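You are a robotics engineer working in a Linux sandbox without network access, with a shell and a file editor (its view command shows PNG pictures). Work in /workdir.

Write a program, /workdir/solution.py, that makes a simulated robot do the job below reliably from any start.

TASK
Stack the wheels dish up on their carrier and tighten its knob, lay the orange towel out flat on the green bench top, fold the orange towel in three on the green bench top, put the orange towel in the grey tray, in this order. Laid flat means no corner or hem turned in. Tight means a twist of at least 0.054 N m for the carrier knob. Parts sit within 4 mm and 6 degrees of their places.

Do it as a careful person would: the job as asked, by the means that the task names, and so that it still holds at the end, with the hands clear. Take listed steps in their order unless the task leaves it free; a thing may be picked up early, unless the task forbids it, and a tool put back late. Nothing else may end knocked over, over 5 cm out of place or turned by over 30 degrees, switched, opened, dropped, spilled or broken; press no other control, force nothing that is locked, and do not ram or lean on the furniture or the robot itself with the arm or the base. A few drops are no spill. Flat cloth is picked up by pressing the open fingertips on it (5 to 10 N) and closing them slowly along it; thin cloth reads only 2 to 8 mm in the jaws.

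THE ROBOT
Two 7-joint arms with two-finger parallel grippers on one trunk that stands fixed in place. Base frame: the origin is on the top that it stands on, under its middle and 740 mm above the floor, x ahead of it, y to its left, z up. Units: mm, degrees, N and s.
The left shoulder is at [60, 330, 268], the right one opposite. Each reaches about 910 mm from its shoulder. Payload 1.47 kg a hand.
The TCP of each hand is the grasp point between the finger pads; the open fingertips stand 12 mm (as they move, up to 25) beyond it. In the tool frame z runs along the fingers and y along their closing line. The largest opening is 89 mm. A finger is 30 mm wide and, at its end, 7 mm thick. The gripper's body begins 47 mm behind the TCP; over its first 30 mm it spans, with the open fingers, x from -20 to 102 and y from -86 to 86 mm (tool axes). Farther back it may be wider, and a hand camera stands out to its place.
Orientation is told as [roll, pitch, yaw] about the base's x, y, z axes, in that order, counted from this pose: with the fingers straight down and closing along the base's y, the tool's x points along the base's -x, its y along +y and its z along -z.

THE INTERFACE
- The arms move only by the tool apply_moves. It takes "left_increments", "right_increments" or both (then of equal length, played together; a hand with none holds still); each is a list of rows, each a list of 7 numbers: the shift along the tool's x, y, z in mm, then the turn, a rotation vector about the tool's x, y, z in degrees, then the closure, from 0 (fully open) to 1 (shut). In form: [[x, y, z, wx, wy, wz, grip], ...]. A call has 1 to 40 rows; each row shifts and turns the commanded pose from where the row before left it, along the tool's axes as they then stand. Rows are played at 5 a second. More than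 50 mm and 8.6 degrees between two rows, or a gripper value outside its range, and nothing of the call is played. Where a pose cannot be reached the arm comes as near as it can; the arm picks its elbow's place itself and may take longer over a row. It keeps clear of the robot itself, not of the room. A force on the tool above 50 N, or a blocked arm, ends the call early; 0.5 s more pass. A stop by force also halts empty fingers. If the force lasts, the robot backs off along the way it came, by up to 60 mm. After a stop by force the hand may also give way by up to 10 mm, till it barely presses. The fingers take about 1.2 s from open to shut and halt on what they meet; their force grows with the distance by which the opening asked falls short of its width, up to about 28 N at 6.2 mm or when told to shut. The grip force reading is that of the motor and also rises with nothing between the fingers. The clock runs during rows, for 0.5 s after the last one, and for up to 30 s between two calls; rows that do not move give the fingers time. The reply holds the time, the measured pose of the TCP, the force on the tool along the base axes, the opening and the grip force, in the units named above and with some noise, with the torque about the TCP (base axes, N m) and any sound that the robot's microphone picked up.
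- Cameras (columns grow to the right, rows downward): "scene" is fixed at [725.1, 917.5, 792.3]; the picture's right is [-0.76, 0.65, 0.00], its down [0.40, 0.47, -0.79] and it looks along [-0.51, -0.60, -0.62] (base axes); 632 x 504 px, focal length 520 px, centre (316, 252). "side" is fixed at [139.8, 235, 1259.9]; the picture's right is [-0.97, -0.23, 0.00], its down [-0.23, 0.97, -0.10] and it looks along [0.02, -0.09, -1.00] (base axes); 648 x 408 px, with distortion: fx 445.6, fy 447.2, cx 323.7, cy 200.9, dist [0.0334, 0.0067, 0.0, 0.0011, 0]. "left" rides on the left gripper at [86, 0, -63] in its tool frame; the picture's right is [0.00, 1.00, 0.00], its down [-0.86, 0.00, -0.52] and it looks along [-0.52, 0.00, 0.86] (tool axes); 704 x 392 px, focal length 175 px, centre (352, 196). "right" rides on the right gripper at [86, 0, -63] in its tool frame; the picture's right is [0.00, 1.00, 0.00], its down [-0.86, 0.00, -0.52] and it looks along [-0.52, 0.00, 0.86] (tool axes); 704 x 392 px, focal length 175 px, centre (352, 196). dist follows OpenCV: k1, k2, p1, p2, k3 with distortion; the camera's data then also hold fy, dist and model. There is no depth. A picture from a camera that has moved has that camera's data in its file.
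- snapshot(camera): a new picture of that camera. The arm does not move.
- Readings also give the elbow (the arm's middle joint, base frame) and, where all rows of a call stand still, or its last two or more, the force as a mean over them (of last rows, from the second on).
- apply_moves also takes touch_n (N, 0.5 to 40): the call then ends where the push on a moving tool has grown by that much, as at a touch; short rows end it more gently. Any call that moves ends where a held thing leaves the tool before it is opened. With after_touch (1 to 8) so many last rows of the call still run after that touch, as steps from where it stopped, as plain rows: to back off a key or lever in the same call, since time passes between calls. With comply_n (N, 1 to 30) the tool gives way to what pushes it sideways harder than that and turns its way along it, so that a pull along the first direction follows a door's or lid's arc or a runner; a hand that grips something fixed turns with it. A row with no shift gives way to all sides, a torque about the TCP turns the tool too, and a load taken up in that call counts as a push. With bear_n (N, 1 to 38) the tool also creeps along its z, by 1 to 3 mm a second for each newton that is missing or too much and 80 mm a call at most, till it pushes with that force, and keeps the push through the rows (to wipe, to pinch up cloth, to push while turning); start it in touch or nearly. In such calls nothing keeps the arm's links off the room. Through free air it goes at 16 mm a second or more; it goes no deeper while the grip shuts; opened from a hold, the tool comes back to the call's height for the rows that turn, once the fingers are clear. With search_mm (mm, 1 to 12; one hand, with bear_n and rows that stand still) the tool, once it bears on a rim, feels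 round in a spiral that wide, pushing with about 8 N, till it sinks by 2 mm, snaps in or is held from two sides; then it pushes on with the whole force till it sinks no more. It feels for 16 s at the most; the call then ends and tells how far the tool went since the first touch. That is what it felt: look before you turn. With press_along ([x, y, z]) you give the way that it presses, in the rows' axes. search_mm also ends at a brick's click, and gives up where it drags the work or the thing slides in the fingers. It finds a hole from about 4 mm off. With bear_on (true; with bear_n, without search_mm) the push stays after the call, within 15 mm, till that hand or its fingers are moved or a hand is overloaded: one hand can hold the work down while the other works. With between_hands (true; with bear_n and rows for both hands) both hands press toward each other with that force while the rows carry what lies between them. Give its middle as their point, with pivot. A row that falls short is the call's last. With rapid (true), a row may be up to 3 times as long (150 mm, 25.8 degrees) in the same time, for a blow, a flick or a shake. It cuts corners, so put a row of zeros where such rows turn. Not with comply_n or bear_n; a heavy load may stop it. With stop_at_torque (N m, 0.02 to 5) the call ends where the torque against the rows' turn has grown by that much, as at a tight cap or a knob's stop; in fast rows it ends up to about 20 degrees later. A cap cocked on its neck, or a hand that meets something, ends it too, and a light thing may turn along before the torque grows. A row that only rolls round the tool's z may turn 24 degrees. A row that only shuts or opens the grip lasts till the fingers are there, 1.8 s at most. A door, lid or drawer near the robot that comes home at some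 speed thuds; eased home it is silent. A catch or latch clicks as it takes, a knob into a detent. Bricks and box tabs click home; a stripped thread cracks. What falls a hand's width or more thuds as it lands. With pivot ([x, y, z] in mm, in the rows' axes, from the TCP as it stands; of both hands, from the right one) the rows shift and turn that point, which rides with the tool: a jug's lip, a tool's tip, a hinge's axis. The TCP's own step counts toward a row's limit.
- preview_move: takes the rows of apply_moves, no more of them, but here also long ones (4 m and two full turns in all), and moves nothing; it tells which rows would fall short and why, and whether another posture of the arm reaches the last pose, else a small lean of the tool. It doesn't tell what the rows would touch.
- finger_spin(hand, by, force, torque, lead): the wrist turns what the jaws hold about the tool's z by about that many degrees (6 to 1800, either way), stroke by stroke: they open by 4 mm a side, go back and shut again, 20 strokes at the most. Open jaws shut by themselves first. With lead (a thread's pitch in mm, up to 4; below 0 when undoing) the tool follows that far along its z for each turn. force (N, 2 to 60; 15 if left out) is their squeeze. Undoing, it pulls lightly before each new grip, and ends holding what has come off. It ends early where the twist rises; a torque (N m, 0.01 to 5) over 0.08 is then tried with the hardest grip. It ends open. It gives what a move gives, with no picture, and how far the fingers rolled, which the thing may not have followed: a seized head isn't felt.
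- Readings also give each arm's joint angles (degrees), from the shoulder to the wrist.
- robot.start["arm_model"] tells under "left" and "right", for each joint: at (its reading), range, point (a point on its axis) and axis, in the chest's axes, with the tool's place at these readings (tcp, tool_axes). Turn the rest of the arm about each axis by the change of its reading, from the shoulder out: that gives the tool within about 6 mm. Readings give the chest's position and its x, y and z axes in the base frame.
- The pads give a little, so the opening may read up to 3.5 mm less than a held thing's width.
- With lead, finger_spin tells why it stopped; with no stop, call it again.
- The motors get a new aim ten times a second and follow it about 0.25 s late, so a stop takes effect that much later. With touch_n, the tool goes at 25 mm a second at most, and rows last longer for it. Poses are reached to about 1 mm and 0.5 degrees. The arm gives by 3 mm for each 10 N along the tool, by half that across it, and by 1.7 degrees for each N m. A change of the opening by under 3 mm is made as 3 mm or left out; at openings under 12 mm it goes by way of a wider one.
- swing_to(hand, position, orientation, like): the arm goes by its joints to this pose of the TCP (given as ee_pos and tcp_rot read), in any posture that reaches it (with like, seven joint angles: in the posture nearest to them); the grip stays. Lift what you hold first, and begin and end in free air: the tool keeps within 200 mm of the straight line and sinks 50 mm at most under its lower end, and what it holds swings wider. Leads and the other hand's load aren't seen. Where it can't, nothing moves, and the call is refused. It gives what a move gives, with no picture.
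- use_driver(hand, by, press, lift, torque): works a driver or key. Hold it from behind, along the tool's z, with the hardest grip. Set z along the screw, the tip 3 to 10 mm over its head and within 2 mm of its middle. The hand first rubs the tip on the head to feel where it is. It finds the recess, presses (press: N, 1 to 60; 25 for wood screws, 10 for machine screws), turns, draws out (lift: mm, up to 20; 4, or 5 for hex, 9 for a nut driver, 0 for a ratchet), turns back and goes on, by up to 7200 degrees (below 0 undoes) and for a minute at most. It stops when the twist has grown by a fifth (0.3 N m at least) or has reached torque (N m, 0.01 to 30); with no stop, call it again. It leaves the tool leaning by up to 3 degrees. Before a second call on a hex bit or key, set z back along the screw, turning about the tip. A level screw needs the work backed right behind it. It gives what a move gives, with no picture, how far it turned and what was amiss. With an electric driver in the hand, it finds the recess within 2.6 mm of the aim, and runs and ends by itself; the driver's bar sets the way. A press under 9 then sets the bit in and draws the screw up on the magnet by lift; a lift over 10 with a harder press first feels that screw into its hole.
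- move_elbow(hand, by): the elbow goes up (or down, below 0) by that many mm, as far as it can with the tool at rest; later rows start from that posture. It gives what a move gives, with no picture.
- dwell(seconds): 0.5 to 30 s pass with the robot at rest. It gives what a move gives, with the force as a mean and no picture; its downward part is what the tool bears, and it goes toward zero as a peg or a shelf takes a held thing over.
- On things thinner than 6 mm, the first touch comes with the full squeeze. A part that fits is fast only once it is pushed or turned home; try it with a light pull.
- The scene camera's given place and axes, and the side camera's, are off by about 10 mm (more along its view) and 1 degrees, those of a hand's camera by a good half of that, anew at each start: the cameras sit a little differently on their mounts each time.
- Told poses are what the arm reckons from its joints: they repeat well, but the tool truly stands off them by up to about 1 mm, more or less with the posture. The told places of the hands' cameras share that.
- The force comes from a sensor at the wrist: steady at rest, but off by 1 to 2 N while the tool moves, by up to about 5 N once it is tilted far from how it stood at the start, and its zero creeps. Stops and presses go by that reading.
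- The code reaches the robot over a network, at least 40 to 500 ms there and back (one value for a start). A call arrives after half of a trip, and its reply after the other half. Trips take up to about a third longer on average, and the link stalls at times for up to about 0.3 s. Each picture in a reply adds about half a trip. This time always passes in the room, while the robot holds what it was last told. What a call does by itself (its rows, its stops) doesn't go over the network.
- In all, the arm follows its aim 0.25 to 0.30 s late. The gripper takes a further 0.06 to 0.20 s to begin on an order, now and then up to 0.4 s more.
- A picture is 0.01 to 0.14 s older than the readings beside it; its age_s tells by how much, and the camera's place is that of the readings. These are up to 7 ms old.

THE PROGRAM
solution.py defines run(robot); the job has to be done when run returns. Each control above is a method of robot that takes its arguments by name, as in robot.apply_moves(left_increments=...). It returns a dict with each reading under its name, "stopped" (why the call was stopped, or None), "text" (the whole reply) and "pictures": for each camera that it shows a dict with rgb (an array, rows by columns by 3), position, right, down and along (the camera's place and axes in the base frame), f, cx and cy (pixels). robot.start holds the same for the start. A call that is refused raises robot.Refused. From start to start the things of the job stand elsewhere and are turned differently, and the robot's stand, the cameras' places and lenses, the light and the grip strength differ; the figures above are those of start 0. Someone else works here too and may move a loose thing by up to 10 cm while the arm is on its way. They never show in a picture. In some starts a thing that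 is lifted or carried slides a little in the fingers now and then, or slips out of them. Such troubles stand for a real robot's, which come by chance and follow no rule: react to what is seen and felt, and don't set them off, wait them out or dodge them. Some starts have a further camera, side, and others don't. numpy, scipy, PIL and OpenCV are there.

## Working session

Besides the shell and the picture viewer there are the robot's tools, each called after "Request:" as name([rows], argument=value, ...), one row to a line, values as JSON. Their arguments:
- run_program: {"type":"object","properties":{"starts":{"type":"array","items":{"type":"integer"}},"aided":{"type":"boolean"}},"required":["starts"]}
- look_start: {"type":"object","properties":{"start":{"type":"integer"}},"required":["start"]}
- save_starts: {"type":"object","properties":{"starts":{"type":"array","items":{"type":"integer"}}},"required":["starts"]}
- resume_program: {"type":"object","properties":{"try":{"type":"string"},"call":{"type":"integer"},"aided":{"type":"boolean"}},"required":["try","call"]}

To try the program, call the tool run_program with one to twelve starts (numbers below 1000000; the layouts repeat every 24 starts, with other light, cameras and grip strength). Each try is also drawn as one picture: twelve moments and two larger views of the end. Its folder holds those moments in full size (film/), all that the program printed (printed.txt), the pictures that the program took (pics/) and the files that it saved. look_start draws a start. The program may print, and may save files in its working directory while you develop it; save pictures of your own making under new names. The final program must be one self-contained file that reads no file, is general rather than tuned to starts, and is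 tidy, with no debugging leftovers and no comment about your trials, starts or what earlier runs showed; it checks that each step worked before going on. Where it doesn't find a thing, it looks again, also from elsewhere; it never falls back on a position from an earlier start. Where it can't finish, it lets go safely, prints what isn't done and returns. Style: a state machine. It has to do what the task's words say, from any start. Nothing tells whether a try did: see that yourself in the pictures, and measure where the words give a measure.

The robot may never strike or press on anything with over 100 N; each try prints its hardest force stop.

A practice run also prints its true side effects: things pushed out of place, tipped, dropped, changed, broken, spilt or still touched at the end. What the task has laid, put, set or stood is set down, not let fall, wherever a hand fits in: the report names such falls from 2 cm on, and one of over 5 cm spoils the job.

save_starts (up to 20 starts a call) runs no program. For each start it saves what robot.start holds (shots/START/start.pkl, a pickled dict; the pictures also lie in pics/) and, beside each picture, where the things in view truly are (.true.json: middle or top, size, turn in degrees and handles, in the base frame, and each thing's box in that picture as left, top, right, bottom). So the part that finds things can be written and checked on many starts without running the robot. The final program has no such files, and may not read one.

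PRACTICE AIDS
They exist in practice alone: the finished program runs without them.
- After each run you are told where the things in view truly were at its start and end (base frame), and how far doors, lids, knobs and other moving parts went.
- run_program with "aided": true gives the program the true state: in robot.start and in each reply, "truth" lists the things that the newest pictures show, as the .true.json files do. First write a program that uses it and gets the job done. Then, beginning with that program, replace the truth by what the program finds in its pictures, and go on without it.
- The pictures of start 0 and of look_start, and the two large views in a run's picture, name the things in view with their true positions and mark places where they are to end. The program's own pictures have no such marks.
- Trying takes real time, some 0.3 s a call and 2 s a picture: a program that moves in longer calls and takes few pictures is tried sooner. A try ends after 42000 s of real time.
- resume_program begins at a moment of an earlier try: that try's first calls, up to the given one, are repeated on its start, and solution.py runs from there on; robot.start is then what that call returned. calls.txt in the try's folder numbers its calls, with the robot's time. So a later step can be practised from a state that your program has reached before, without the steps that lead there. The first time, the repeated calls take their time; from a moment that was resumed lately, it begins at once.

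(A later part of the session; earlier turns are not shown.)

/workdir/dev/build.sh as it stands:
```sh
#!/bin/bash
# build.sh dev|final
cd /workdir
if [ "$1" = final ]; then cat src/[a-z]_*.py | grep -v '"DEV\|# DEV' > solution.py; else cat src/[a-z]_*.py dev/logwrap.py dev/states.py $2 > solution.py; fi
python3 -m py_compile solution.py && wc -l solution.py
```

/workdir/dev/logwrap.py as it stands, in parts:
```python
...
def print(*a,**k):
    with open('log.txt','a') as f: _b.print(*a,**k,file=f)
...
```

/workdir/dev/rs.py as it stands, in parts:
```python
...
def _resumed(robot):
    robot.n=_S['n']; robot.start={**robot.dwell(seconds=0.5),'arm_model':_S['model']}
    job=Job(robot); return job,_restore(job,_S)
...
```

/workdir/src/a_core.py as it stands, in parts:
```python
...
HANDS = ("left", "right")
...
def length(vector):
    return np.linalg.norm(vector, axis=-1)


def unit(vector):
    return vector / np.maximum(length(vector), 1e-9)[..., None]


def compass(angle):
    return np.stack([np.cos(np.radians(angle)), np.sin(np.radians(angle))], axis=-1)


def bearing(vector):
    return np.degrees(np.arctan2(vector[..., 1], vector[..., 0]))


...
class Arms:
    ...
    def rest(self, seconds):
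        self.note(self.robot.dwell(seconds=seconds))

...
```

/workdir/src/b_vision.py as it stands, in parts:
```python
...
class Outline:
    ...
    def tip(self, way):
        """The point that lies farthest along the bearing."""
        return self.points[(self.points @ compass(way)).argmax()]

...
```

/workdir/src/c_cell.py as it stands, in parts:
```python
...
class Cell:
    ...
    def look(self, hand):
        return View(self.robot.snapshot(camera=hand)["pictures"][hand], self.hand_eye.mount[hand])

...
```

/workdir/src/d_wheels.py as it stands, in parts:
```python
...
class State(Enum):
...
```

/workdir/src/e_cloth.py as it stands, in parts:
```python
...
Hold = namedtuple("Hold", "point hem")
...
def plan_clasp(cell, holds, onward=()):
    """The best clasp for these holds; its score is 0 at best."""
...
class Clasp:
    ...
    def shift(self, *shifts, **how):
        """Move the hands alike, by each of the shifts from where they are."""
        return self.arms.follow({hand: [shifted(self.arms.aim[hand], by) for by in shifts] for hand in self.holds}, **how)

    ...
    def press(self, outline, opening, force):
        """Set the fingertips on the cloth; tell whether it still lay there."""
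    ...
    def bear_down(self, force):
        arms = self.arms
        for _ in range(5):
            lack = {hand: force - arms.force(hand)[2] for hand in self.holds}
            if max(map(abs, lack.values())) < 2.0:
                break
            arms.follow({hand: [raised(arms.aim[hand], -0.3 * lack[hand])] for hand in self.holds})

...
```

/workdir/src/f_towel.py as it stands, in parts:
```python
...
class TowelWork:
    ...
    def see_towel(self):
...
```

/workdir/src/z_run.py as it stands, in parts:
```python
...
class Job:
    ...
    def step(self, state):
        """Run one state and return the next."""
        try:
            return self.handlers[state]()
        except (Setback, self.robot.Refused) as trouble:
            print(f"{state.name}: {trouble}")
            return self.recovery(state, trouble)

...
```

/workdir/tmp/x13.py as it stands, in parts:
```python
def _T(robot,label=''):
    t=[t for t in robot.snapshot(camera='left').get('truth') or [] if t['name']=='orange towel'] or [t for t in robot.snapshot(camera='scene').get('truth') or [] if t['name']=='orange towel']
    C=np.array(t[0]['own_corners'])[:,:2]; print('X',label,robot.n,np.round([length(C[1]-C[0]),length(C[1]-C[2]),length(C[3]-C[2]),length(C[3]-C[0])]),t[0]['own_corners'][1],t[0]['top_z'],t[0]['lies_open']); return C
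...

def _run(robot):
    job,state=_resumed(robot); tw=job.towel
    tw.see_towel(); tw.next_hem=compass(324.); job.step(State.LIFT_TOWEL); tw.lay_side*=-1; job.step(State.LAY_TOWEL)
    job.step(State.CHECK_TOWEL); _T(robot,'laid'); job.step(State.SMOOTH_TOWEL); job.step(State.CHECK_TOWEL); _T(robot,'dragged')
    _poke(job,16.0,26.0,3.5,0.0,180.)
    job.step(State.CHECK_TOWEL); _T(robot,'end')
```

View /workdir/tmp/a.png

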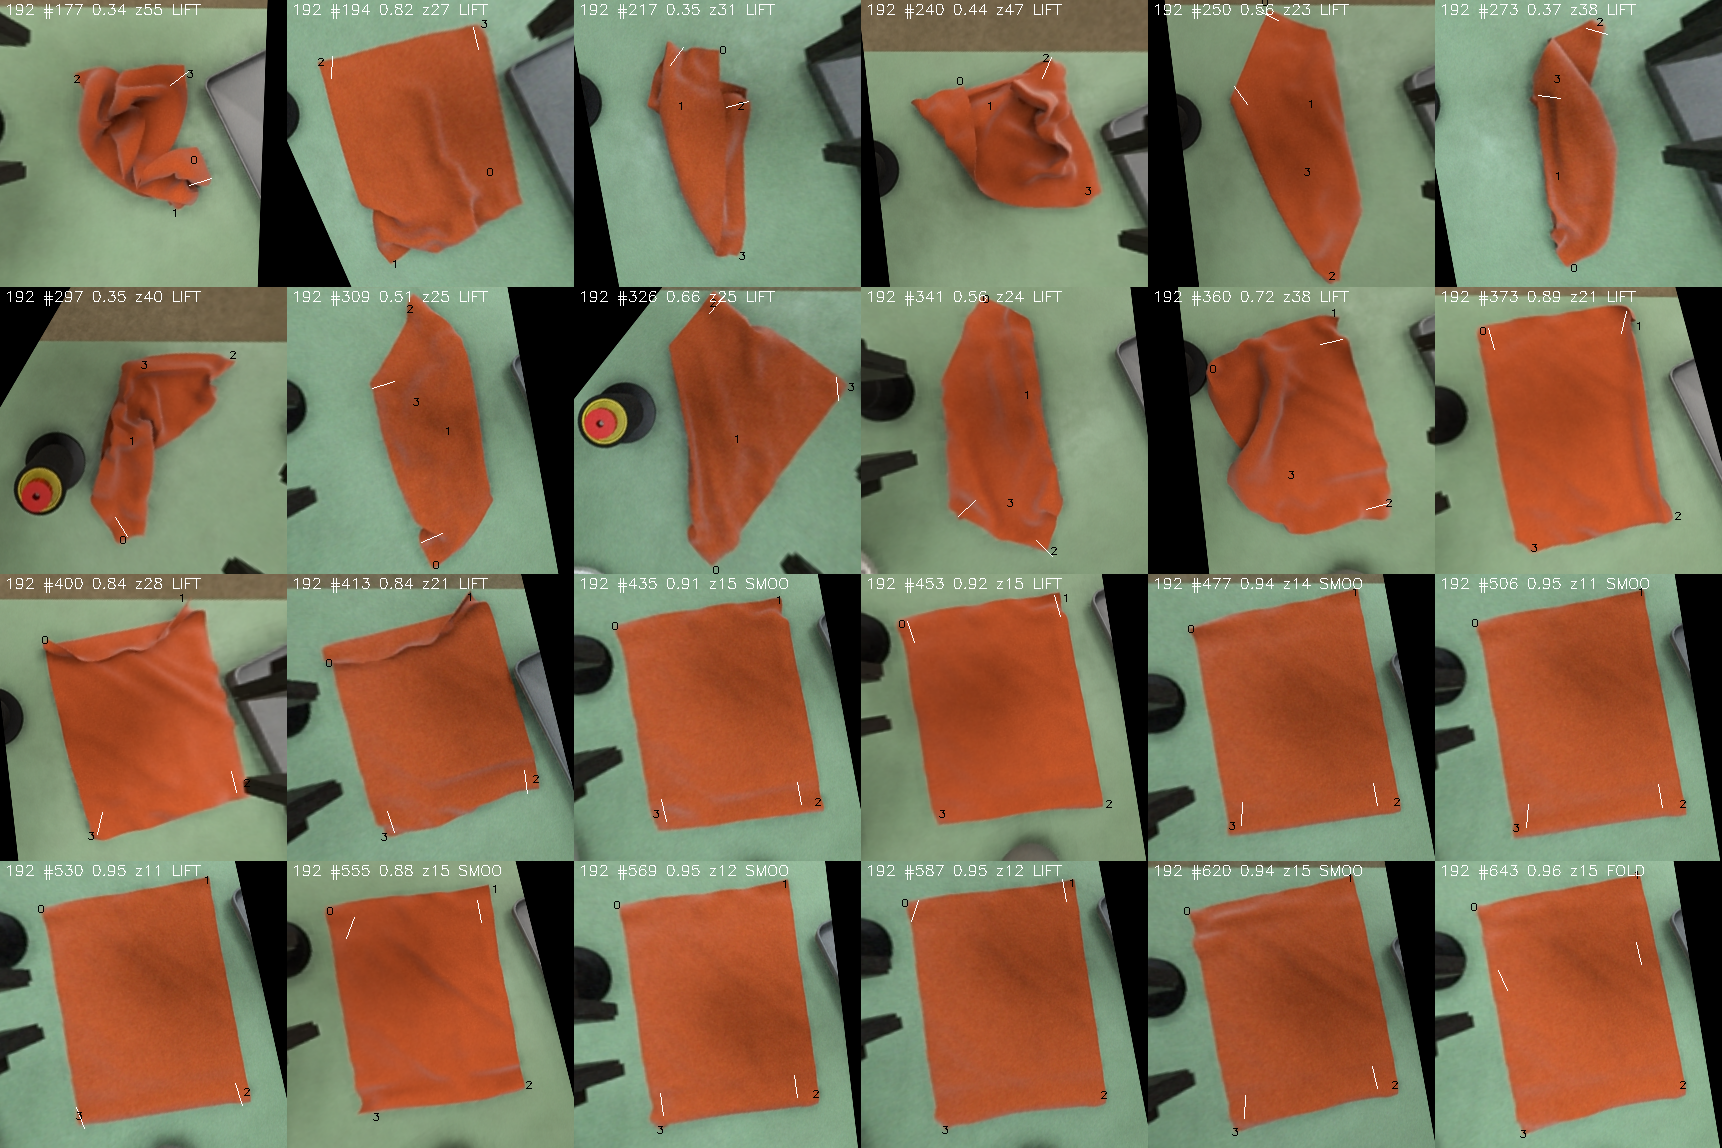

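```bash
cd /workdir; python3 dev/tops2.py 031_start199:4:26; cp tmp/a.png tmp/a1.png; python3 dev/tops2.py 031_start202:2:18
```

```text
(no output)
```

View /workdir/tmp/a1.png

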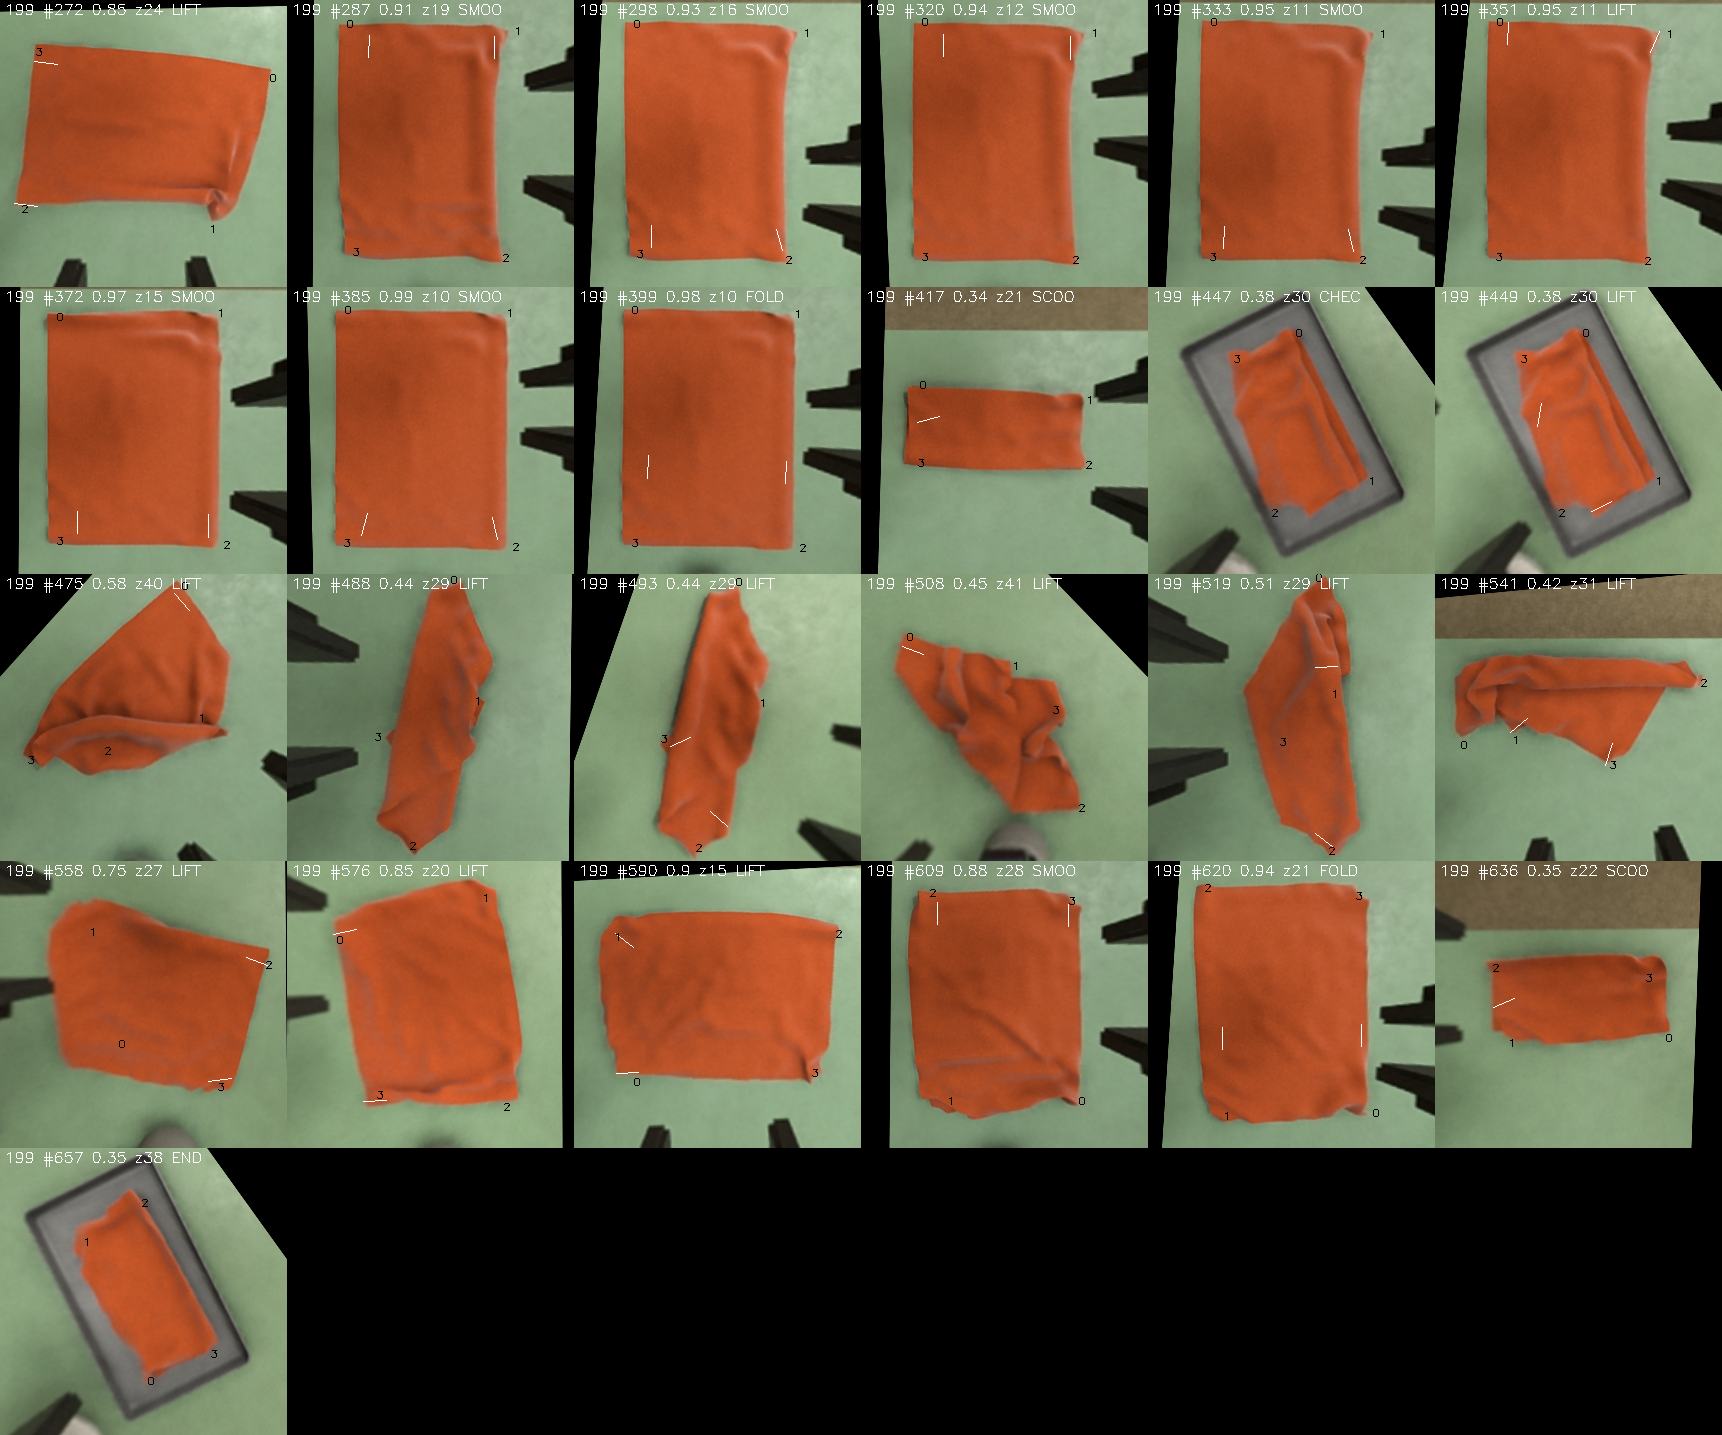

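View /workdir/tmp/a.png

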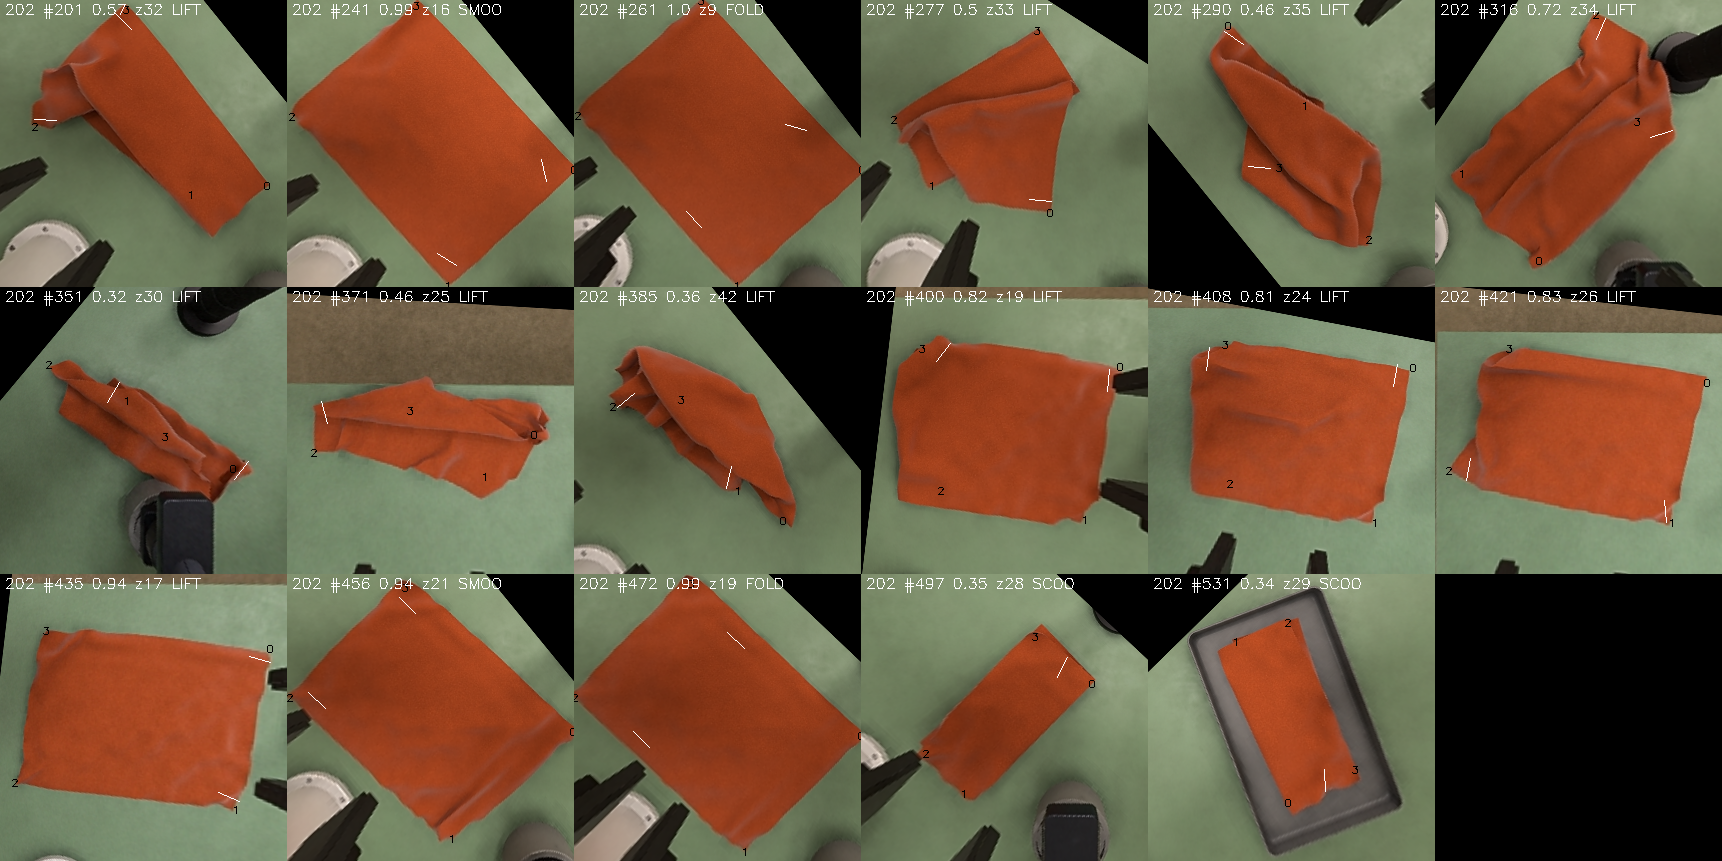

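```bash
cd /workdir; python3 dev/tops2.py 031_start203:3:27; cp tmp/a.png tmp/a1.png; python3 dev/tops2.py 031_start196:19:12; python3 dev/show.py 031_start202 265 276 lr | cut -c1-230
```

```text
265 snap camera=left  
266 t=640 apply_ left=7 rapid=True |l [119.3 173.8 85.6] [0 -22 133] w33.6 F[-1.0 -0.6 0.2] Tz-0.04 g0  
267 t=647 apply_ right=27 rapid=True |r [257.3 21.2 83.8] [-0 0 162] w34.4 F[0.3 0.1 -0.1] Tz0.01 g0  
268 snap camera=left  
269 t=650 apply_ left=8 right=8 |l [119.8 173.9 28.4] [-0 -23 132] w34.0 F[-1.3 2.1 11.9] Tz-0.02 g0 |r [257.9 21.6 26.1] [-0 0 163] w34.4 F[-0.4 0.1 3.7] Tz0.0 g0  
270 t=652 apply_ left=1 right=1 |l [119.5 173.8 28.5] [-0 -22 132] w34.0 F[-0.6 0.4 4.7] Tz-0.05 g0 |r [257.8 21.6 26.1] [-0 0 163] w34.4 F[0.1 0.0 4.5] Tz0.01 g1  
271 t=653 apply_ left=1 right=1 |l [119.5 173.8 28.5] [-0 -22 132] w34.0 F[-0.4 1.5 7.9] Tz-0.05 g0 |r [258.1 22.4 25.9] [0 0 163] w34.9 F[-0.8 -1.3 7.0] Tz0.0 g1  
272 t=661 apply_ left=5 right=5 |l [120.2 173.4 28.5] [0 -22 133] w2.7 F[-2.4 -0.5 5.7] Tz-0.05 g9 |r [257.8 22.5 26.0] [-0 0 163] w1.3 F[-0.3 -0.4 5.7] Tz0.02 g1  
273 t=667 apply_ left=23 right=23 |l [287.2 335.8 33.8] [9 -8 131] w2.3 F[-1.7 -0.4 1.3] Tz-0.01 g9 |r [424.5 177.0 34.0] [-0 -0 162] w0.4 F[0.2 0.1 0.0] Tz0.01 g0  
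274 t=670 apply_ left=5 right=5 |l [287.1 335.4 103.7] [9 -8 131] w33.6 F[-1.3 -0.4 -0.4] Tz0.0 g0 |r [424.5 177.1 104.3] [0 0 162] w33.6 F[0.2 0.1 -0.1] Tz0.01 g0  
275 t=673 apply_ left=8 rapid=True |l [359.1 639.0 241.1] [-0 -0 -134] w33.6 F[-1.3 -0.6 -0.3] Tz0.01 g0  
276 t=675 apply_ right=5 rapid=True |r [318.6 220.0 245.9] [0 0 147] w33.6 F[0.1 0.2 0.1] Tz0.01 g0  
```

View /workdir/tmp/a1.png

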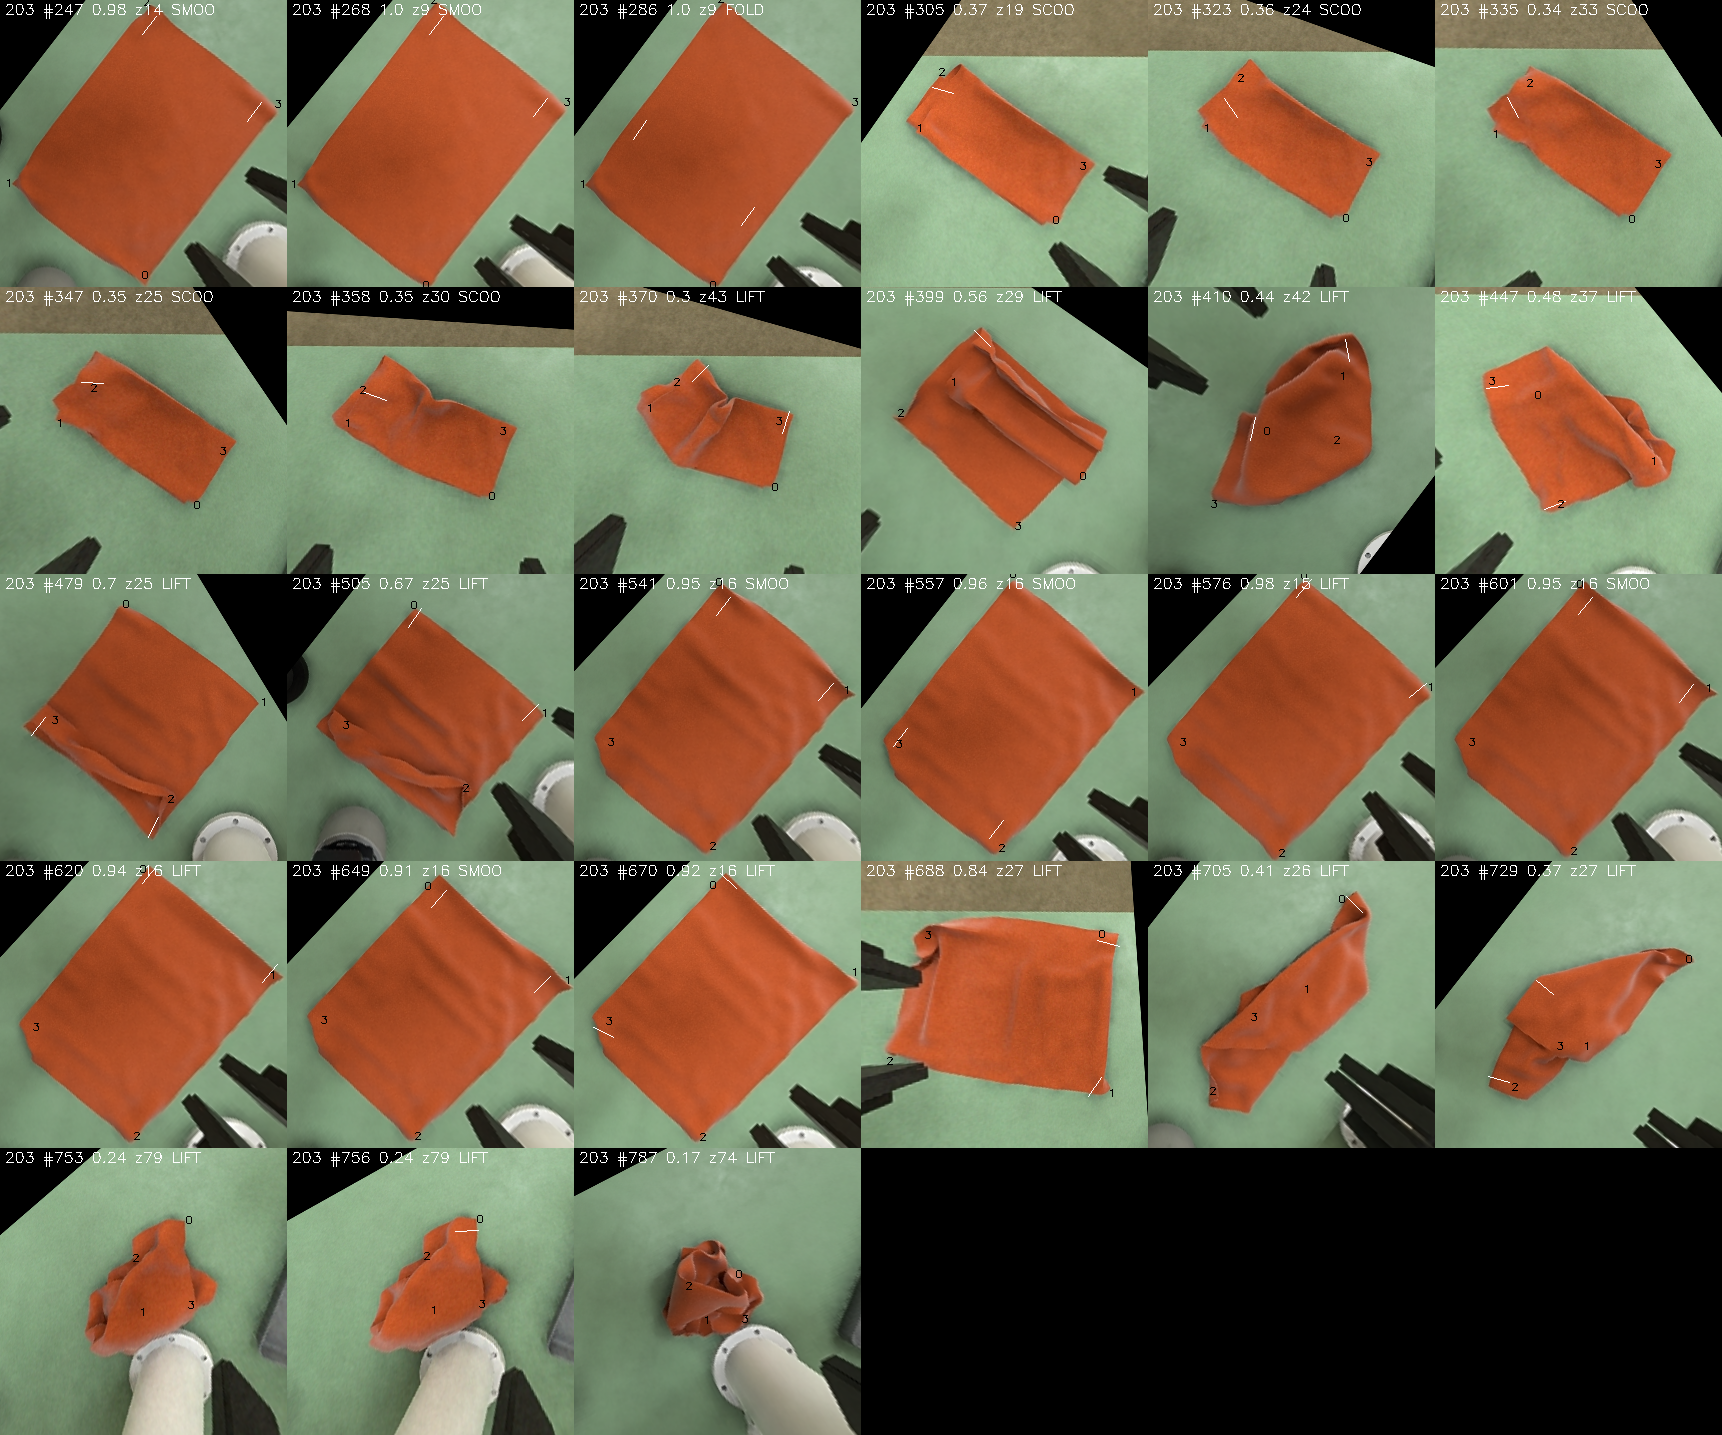

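View /workdir/tmp/a.png

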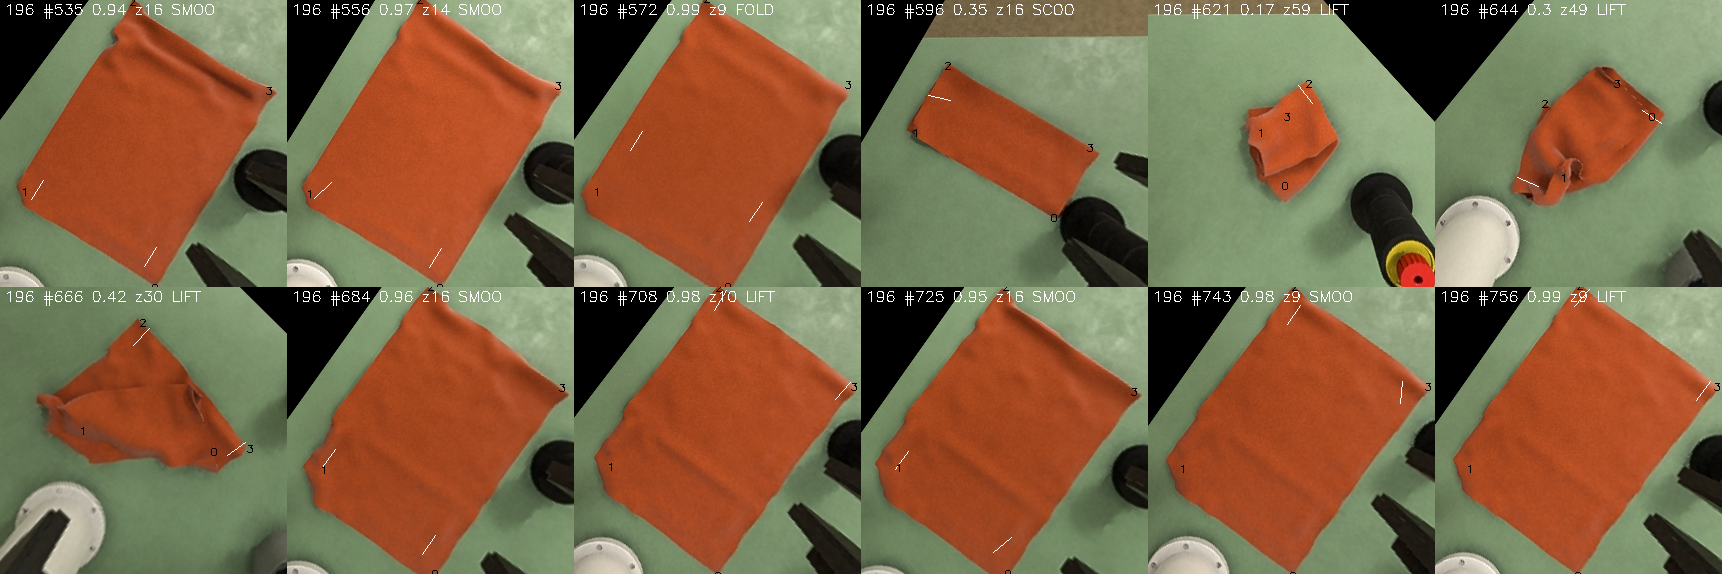

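```bash
cd /workdir; R=215 K=1.2 C=5 python3 dev/tops2.py 031_start193:0:5 031_start196:0:5 023_start124:3:5 023_start104:0:5; grep -A3 "DEV pinch" runs/031_start193/log.txt | grep "widths" | head -5;  grep -A3 "DEV pinch" runs/031_start196/log.txt | grep "widths" | head -3; grep -A3 "DEV pinch" runs/023_start124/log.txt | grep "widths" | head -8
```

```text
DEV widths [2.7, 3.1]
DEV widths [3.7, 3.7]
DEV widths [3.7, 6.5]
DEV widths [2.7, 2.7]
DEV widths [2.7, 2.7]
DEV widths [3.5, 4.4]
DEV widths [2.9, 2.9]
DEV widths [2.9, 2.9]
DEV widths [3.5, 3.8]
DEV widths [2.8, 9.1]
DEV widths [6.3, 4.5]
DEV widths [2.8]
DEV widths [2.8, 3.1]
DEV widths [2.4, 3.1]
DEV widths [2.8, 3.1]
DEV widths [2.4, 2.8]
```

View /workdir/tmp/a.png

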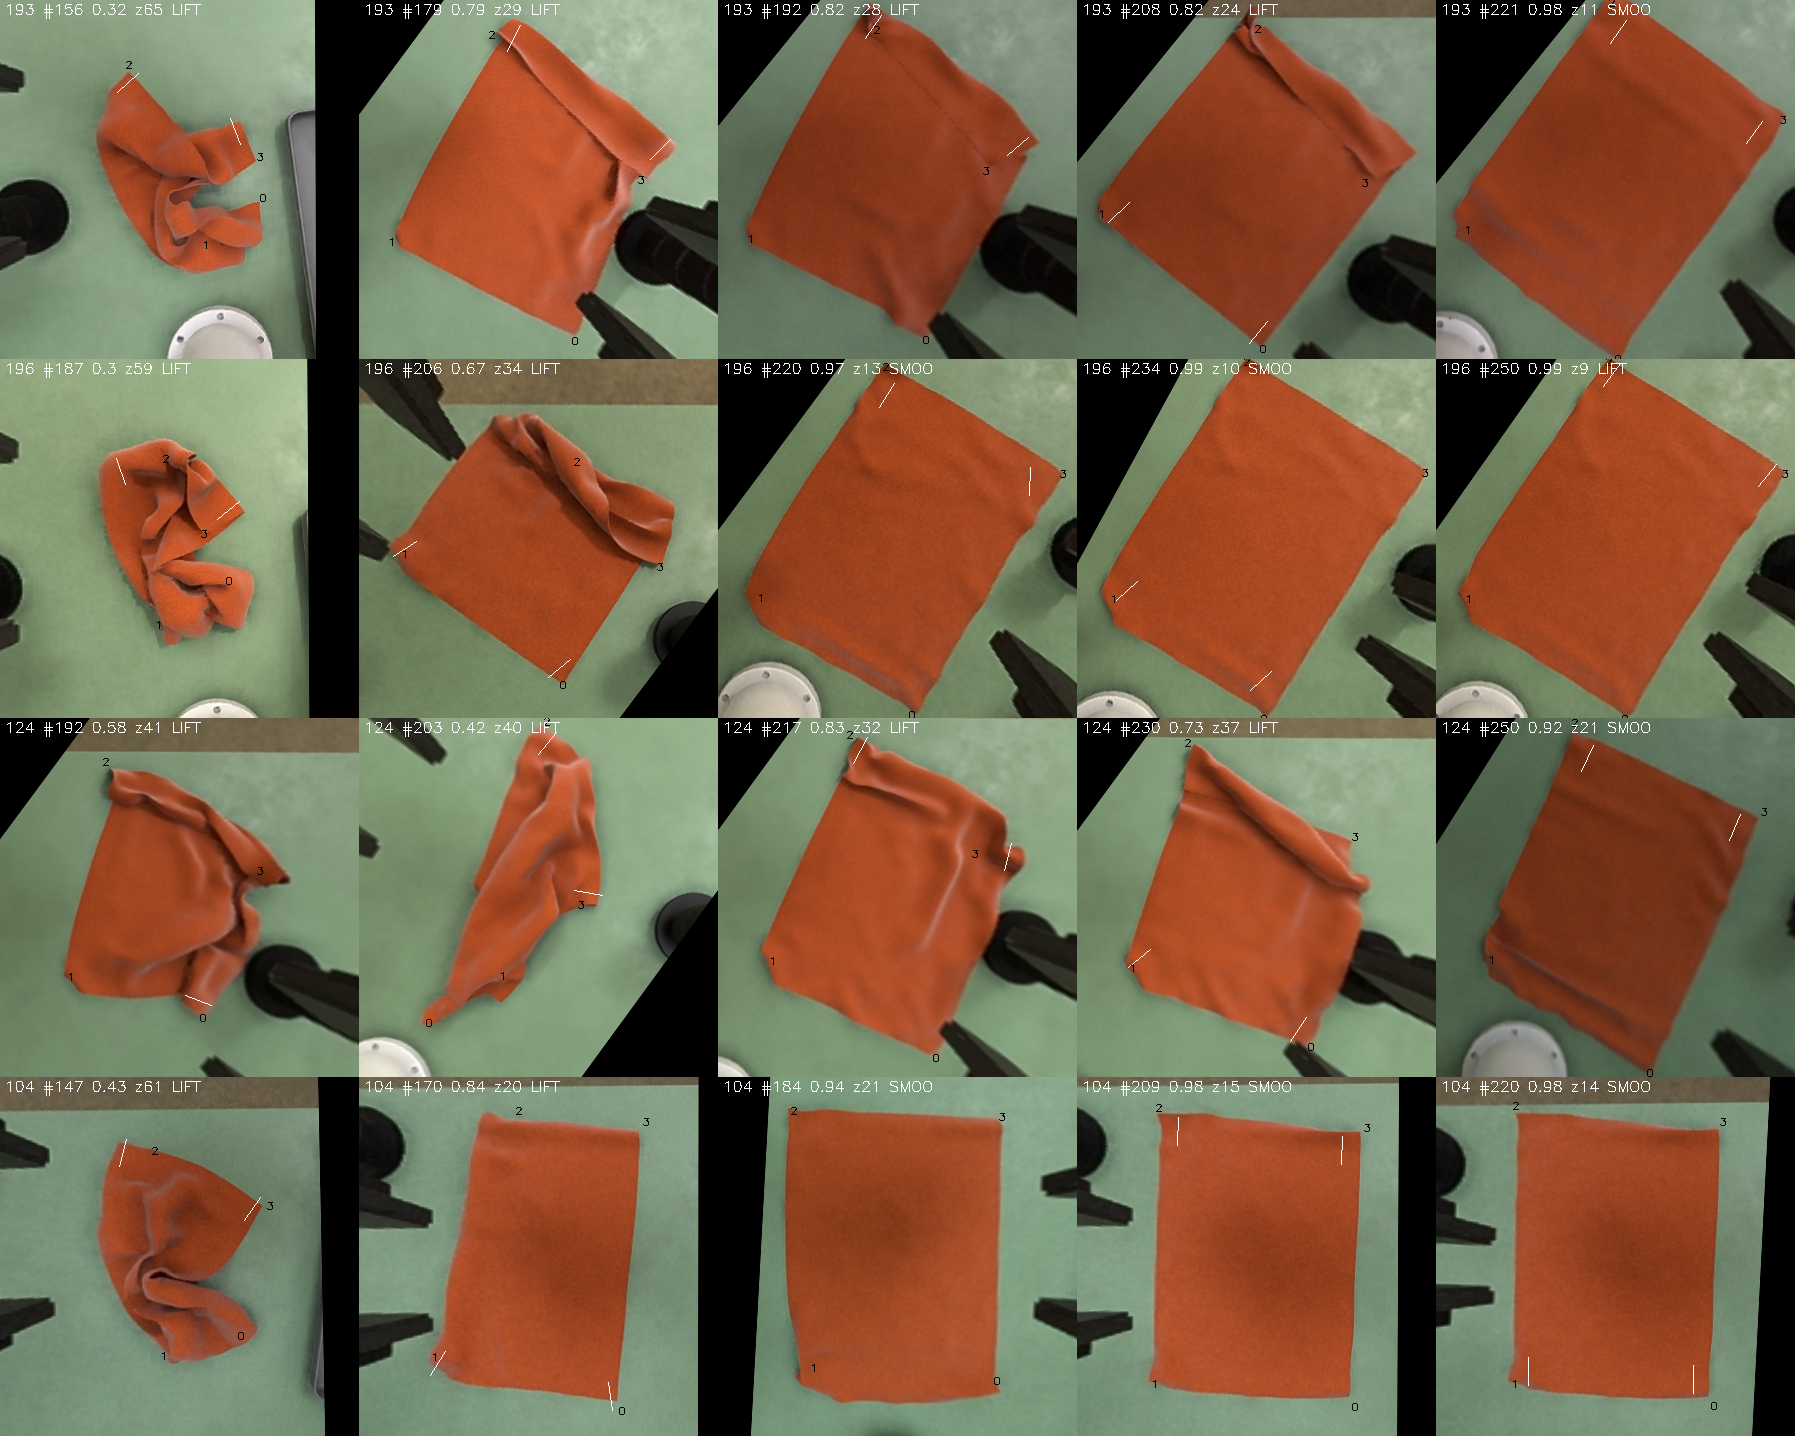

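```bash
cd /workdir; python3 - <<'E'
s=open('tmp/x13.py').read()
s=s[:s.index('def _run')]+'''
def _brush(job,k=1,start=34.0,run=34.0,high=2.5):
    cell,tw=job.cell,job.towel; tw.see_towel(); C=_T(job.robot,'before')
    out=bearing(unit(C[(k+1)%4]-C[(k+2)%4])+unit(C[k-1]-C[(k+2)%4])); near=tw.outline.points[length(tw.outline.points-C[k])<40]; d=near@compass(out); tip=near[d>d.max()-2.5].mean(0)
    point=tip-start*compass(out)
    clasp=max((plan_clasp(cell,{hand:Hold(point,out+90)}) for hand in HANDS),key=lambda c:c.score); print('X',tip.round(),clasp.score)
    clasp.press(tw.outline,0.0,3.0); clasp.shift((0.,0.,high+1.0),step=4.); clasp.shift(run*compass(out),step=4.0); clasp.shift((0.,0.,-high),step=2.); clasp.bear_down(6.0); job.cell.arms.rest(2.0)
    clasp.shift((0.,0.),(0.,0.,70.),step=20.); cell.look(next(iter(clasp.holds))); _T(job.robot,'brushed')
def _flip(job,hem):
    tw=job.towel; tw.see_towel(); tw.next_hem=compass(hem); tw.spreads=[]; tw.flaws=[1,1]; job.step(State.LIFT_TOWEL); tw.lay_side*=-1; job.step(State.LAY_TOWEL)
    job.step(State.CHECK_TOWEL); _T(job.robot,'laid')
def _run(robot):
    job,state=_resumed(robot); tw=job.towel
    _flip(job,324.); _brush(job); job.step(State.CHECK_TOWEL)
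    job.step(State.SMOOTH_TOWEL); job.step(State.CHECK_TOWEL); _T(robot,'dragged')
    _flip(job,144.); job.step(State.SMOOTH_TOWEL); job.step(State.CHECK_TOWEL); _T(robot,'end')
'''
open('tmp/x13.py','w').write(s)
E
python3 dev/rs.py 023_start124 372 tmp/x13.py
```

```text
2447 solution.py
CHECK_TOWEL
```

Request:
resume_program(try="023_start124", call=372, aided=true)

```text
start 124: the program ran to its end; ended at 1018 s after 99 calls; force stops 0; side effects: none; picture: runs/032_start124/film.png
truly, at the start (base frame, mm): wheel carrier middle [255.0, -54.0, 64.0], turned 163.0 degrees; dish wheel middle [375.0, -88.0, 13.0], turned 176.0 degrees; dish wheel middle [414.0, 238.0, 13.0], turned 67.0 degrees; dish wheel middle [114.0, -20.0, 13.0], turned 115.0 degrees; dish wheel middle [382.0, 45.0, 13.0], turned 124.0 degrees; carrier knob middle [497.0, 39.0, 9.0], turned 114.0 degrees; orange towel middle [309.0, -283.0, 18.0], its own corners [[263.0, -345.0, 1.0], [210.0, -261.0, 1.0], [409.0, -270.0, 1.0], [319.0, -315.0, 6.0]], 30% lying open; green bench top top [180.0, -220.0, 0.0], turned 90.0 degrees; grey tray top [194.0, -545.0, 4.0], turned 95.0 degrees; grey tray middle [194.0, -545.0, 13.0], turned 95.0 degrees
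truly, at the end (base frame, mm): wheel carrier middle [255.0, -52.0, 64.0], turned 145.0 degrees; dish wheel middle [255.0, -52.0, 27.0], turned 145.0 degrees; dish wheel middle [255.0, -52.0, 105.0], turned 47.0 degrees; dish wheel middle [255.0, -52.0, 53.0], turned 85.0 degrees; dish wheel middle [255.0, -53.0, 79.0], turned 89.0 degrees; carrier knob middle [255.0, -52.0, 126.0], turned -115.0 degrees; orange towel middle [305.0, 176.0, 2.0], its own corners [[86.0, 197.0, 1.0], [255.0, 385.0, 1.0], [512.0, 156.0, 1.0], [349.0, -28.0, 15.0]], 98% lying open; green bench top top [180.0, -220.0, 0.0], turned 90.0 degrees; grey tray top [194.0, -545.0, 4.0], turned 95.0 degrees
```

```bash
cd /workdir; R=$(ls runs | tail -1); grep "^X\|Trace\|Error\|DEV side\|DEV hem\|DEV flat" runs/$R/log.txt | cut -c1-150
```

```text
DEV side same 145
DEV hem 326 [ -8.  -7.   5.  -7. -47.]
DEV hem 506 [-19.  -7.  -4.  -4. -41.]
DEV flat [319. 337.] 23.5
X laid 399 [244. 311. 254. 330.] [472.0, 173.0, 11.0] 16.0 0.95
X before 402 [244. 311. 254. 330.] [472.0, 173.0, 11.0] 16.0 0.95
X [475. 175.] 0.0
X brushed 413 [251. 318. 254. 330.] [482.0, 174.0, 8.0] 16.0 0.95
DEV hem 506 [-19.  -7.  -4.  -5. -40.]
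DEV hem 686 [-12.  -6.  -1.  -7. -46.]
DEV flat [339. 331.] 11.5
DEV hem 506 [-14.  -7.  -5.  -4. -82.]
DEV hem 686 [-10.  -6.  -2.  -8. -27.]
DEV flat [337. 332.] 9.6
X dragged 434 [254. 327. 254. 337.] [515.0, 154.0, 8.0] 16.0 0.97
DEV side same -35
DEV hem 139 [ -5.  -6.  -6.  -3. -78.]
DEV hem 319 [ -4.  -6.  -1.  -3. -12.]
DEV flat [340. 333.] 8.6
X laid 454 [252. 339. 243. 344.] [279.0, 362.0, 1.0] 14.0 0.97
DEV hem 139 [ -5.  -5.  -5.  -2. -52.]
DEV hem 319 [ -4.  -7.  -3.  -3. -33.]
DEV flat [342. 339.] 2.8
X end 471 [253. 344. 246. 346.] [255.0, 385.0, 1.0] 15.0 0.98
```

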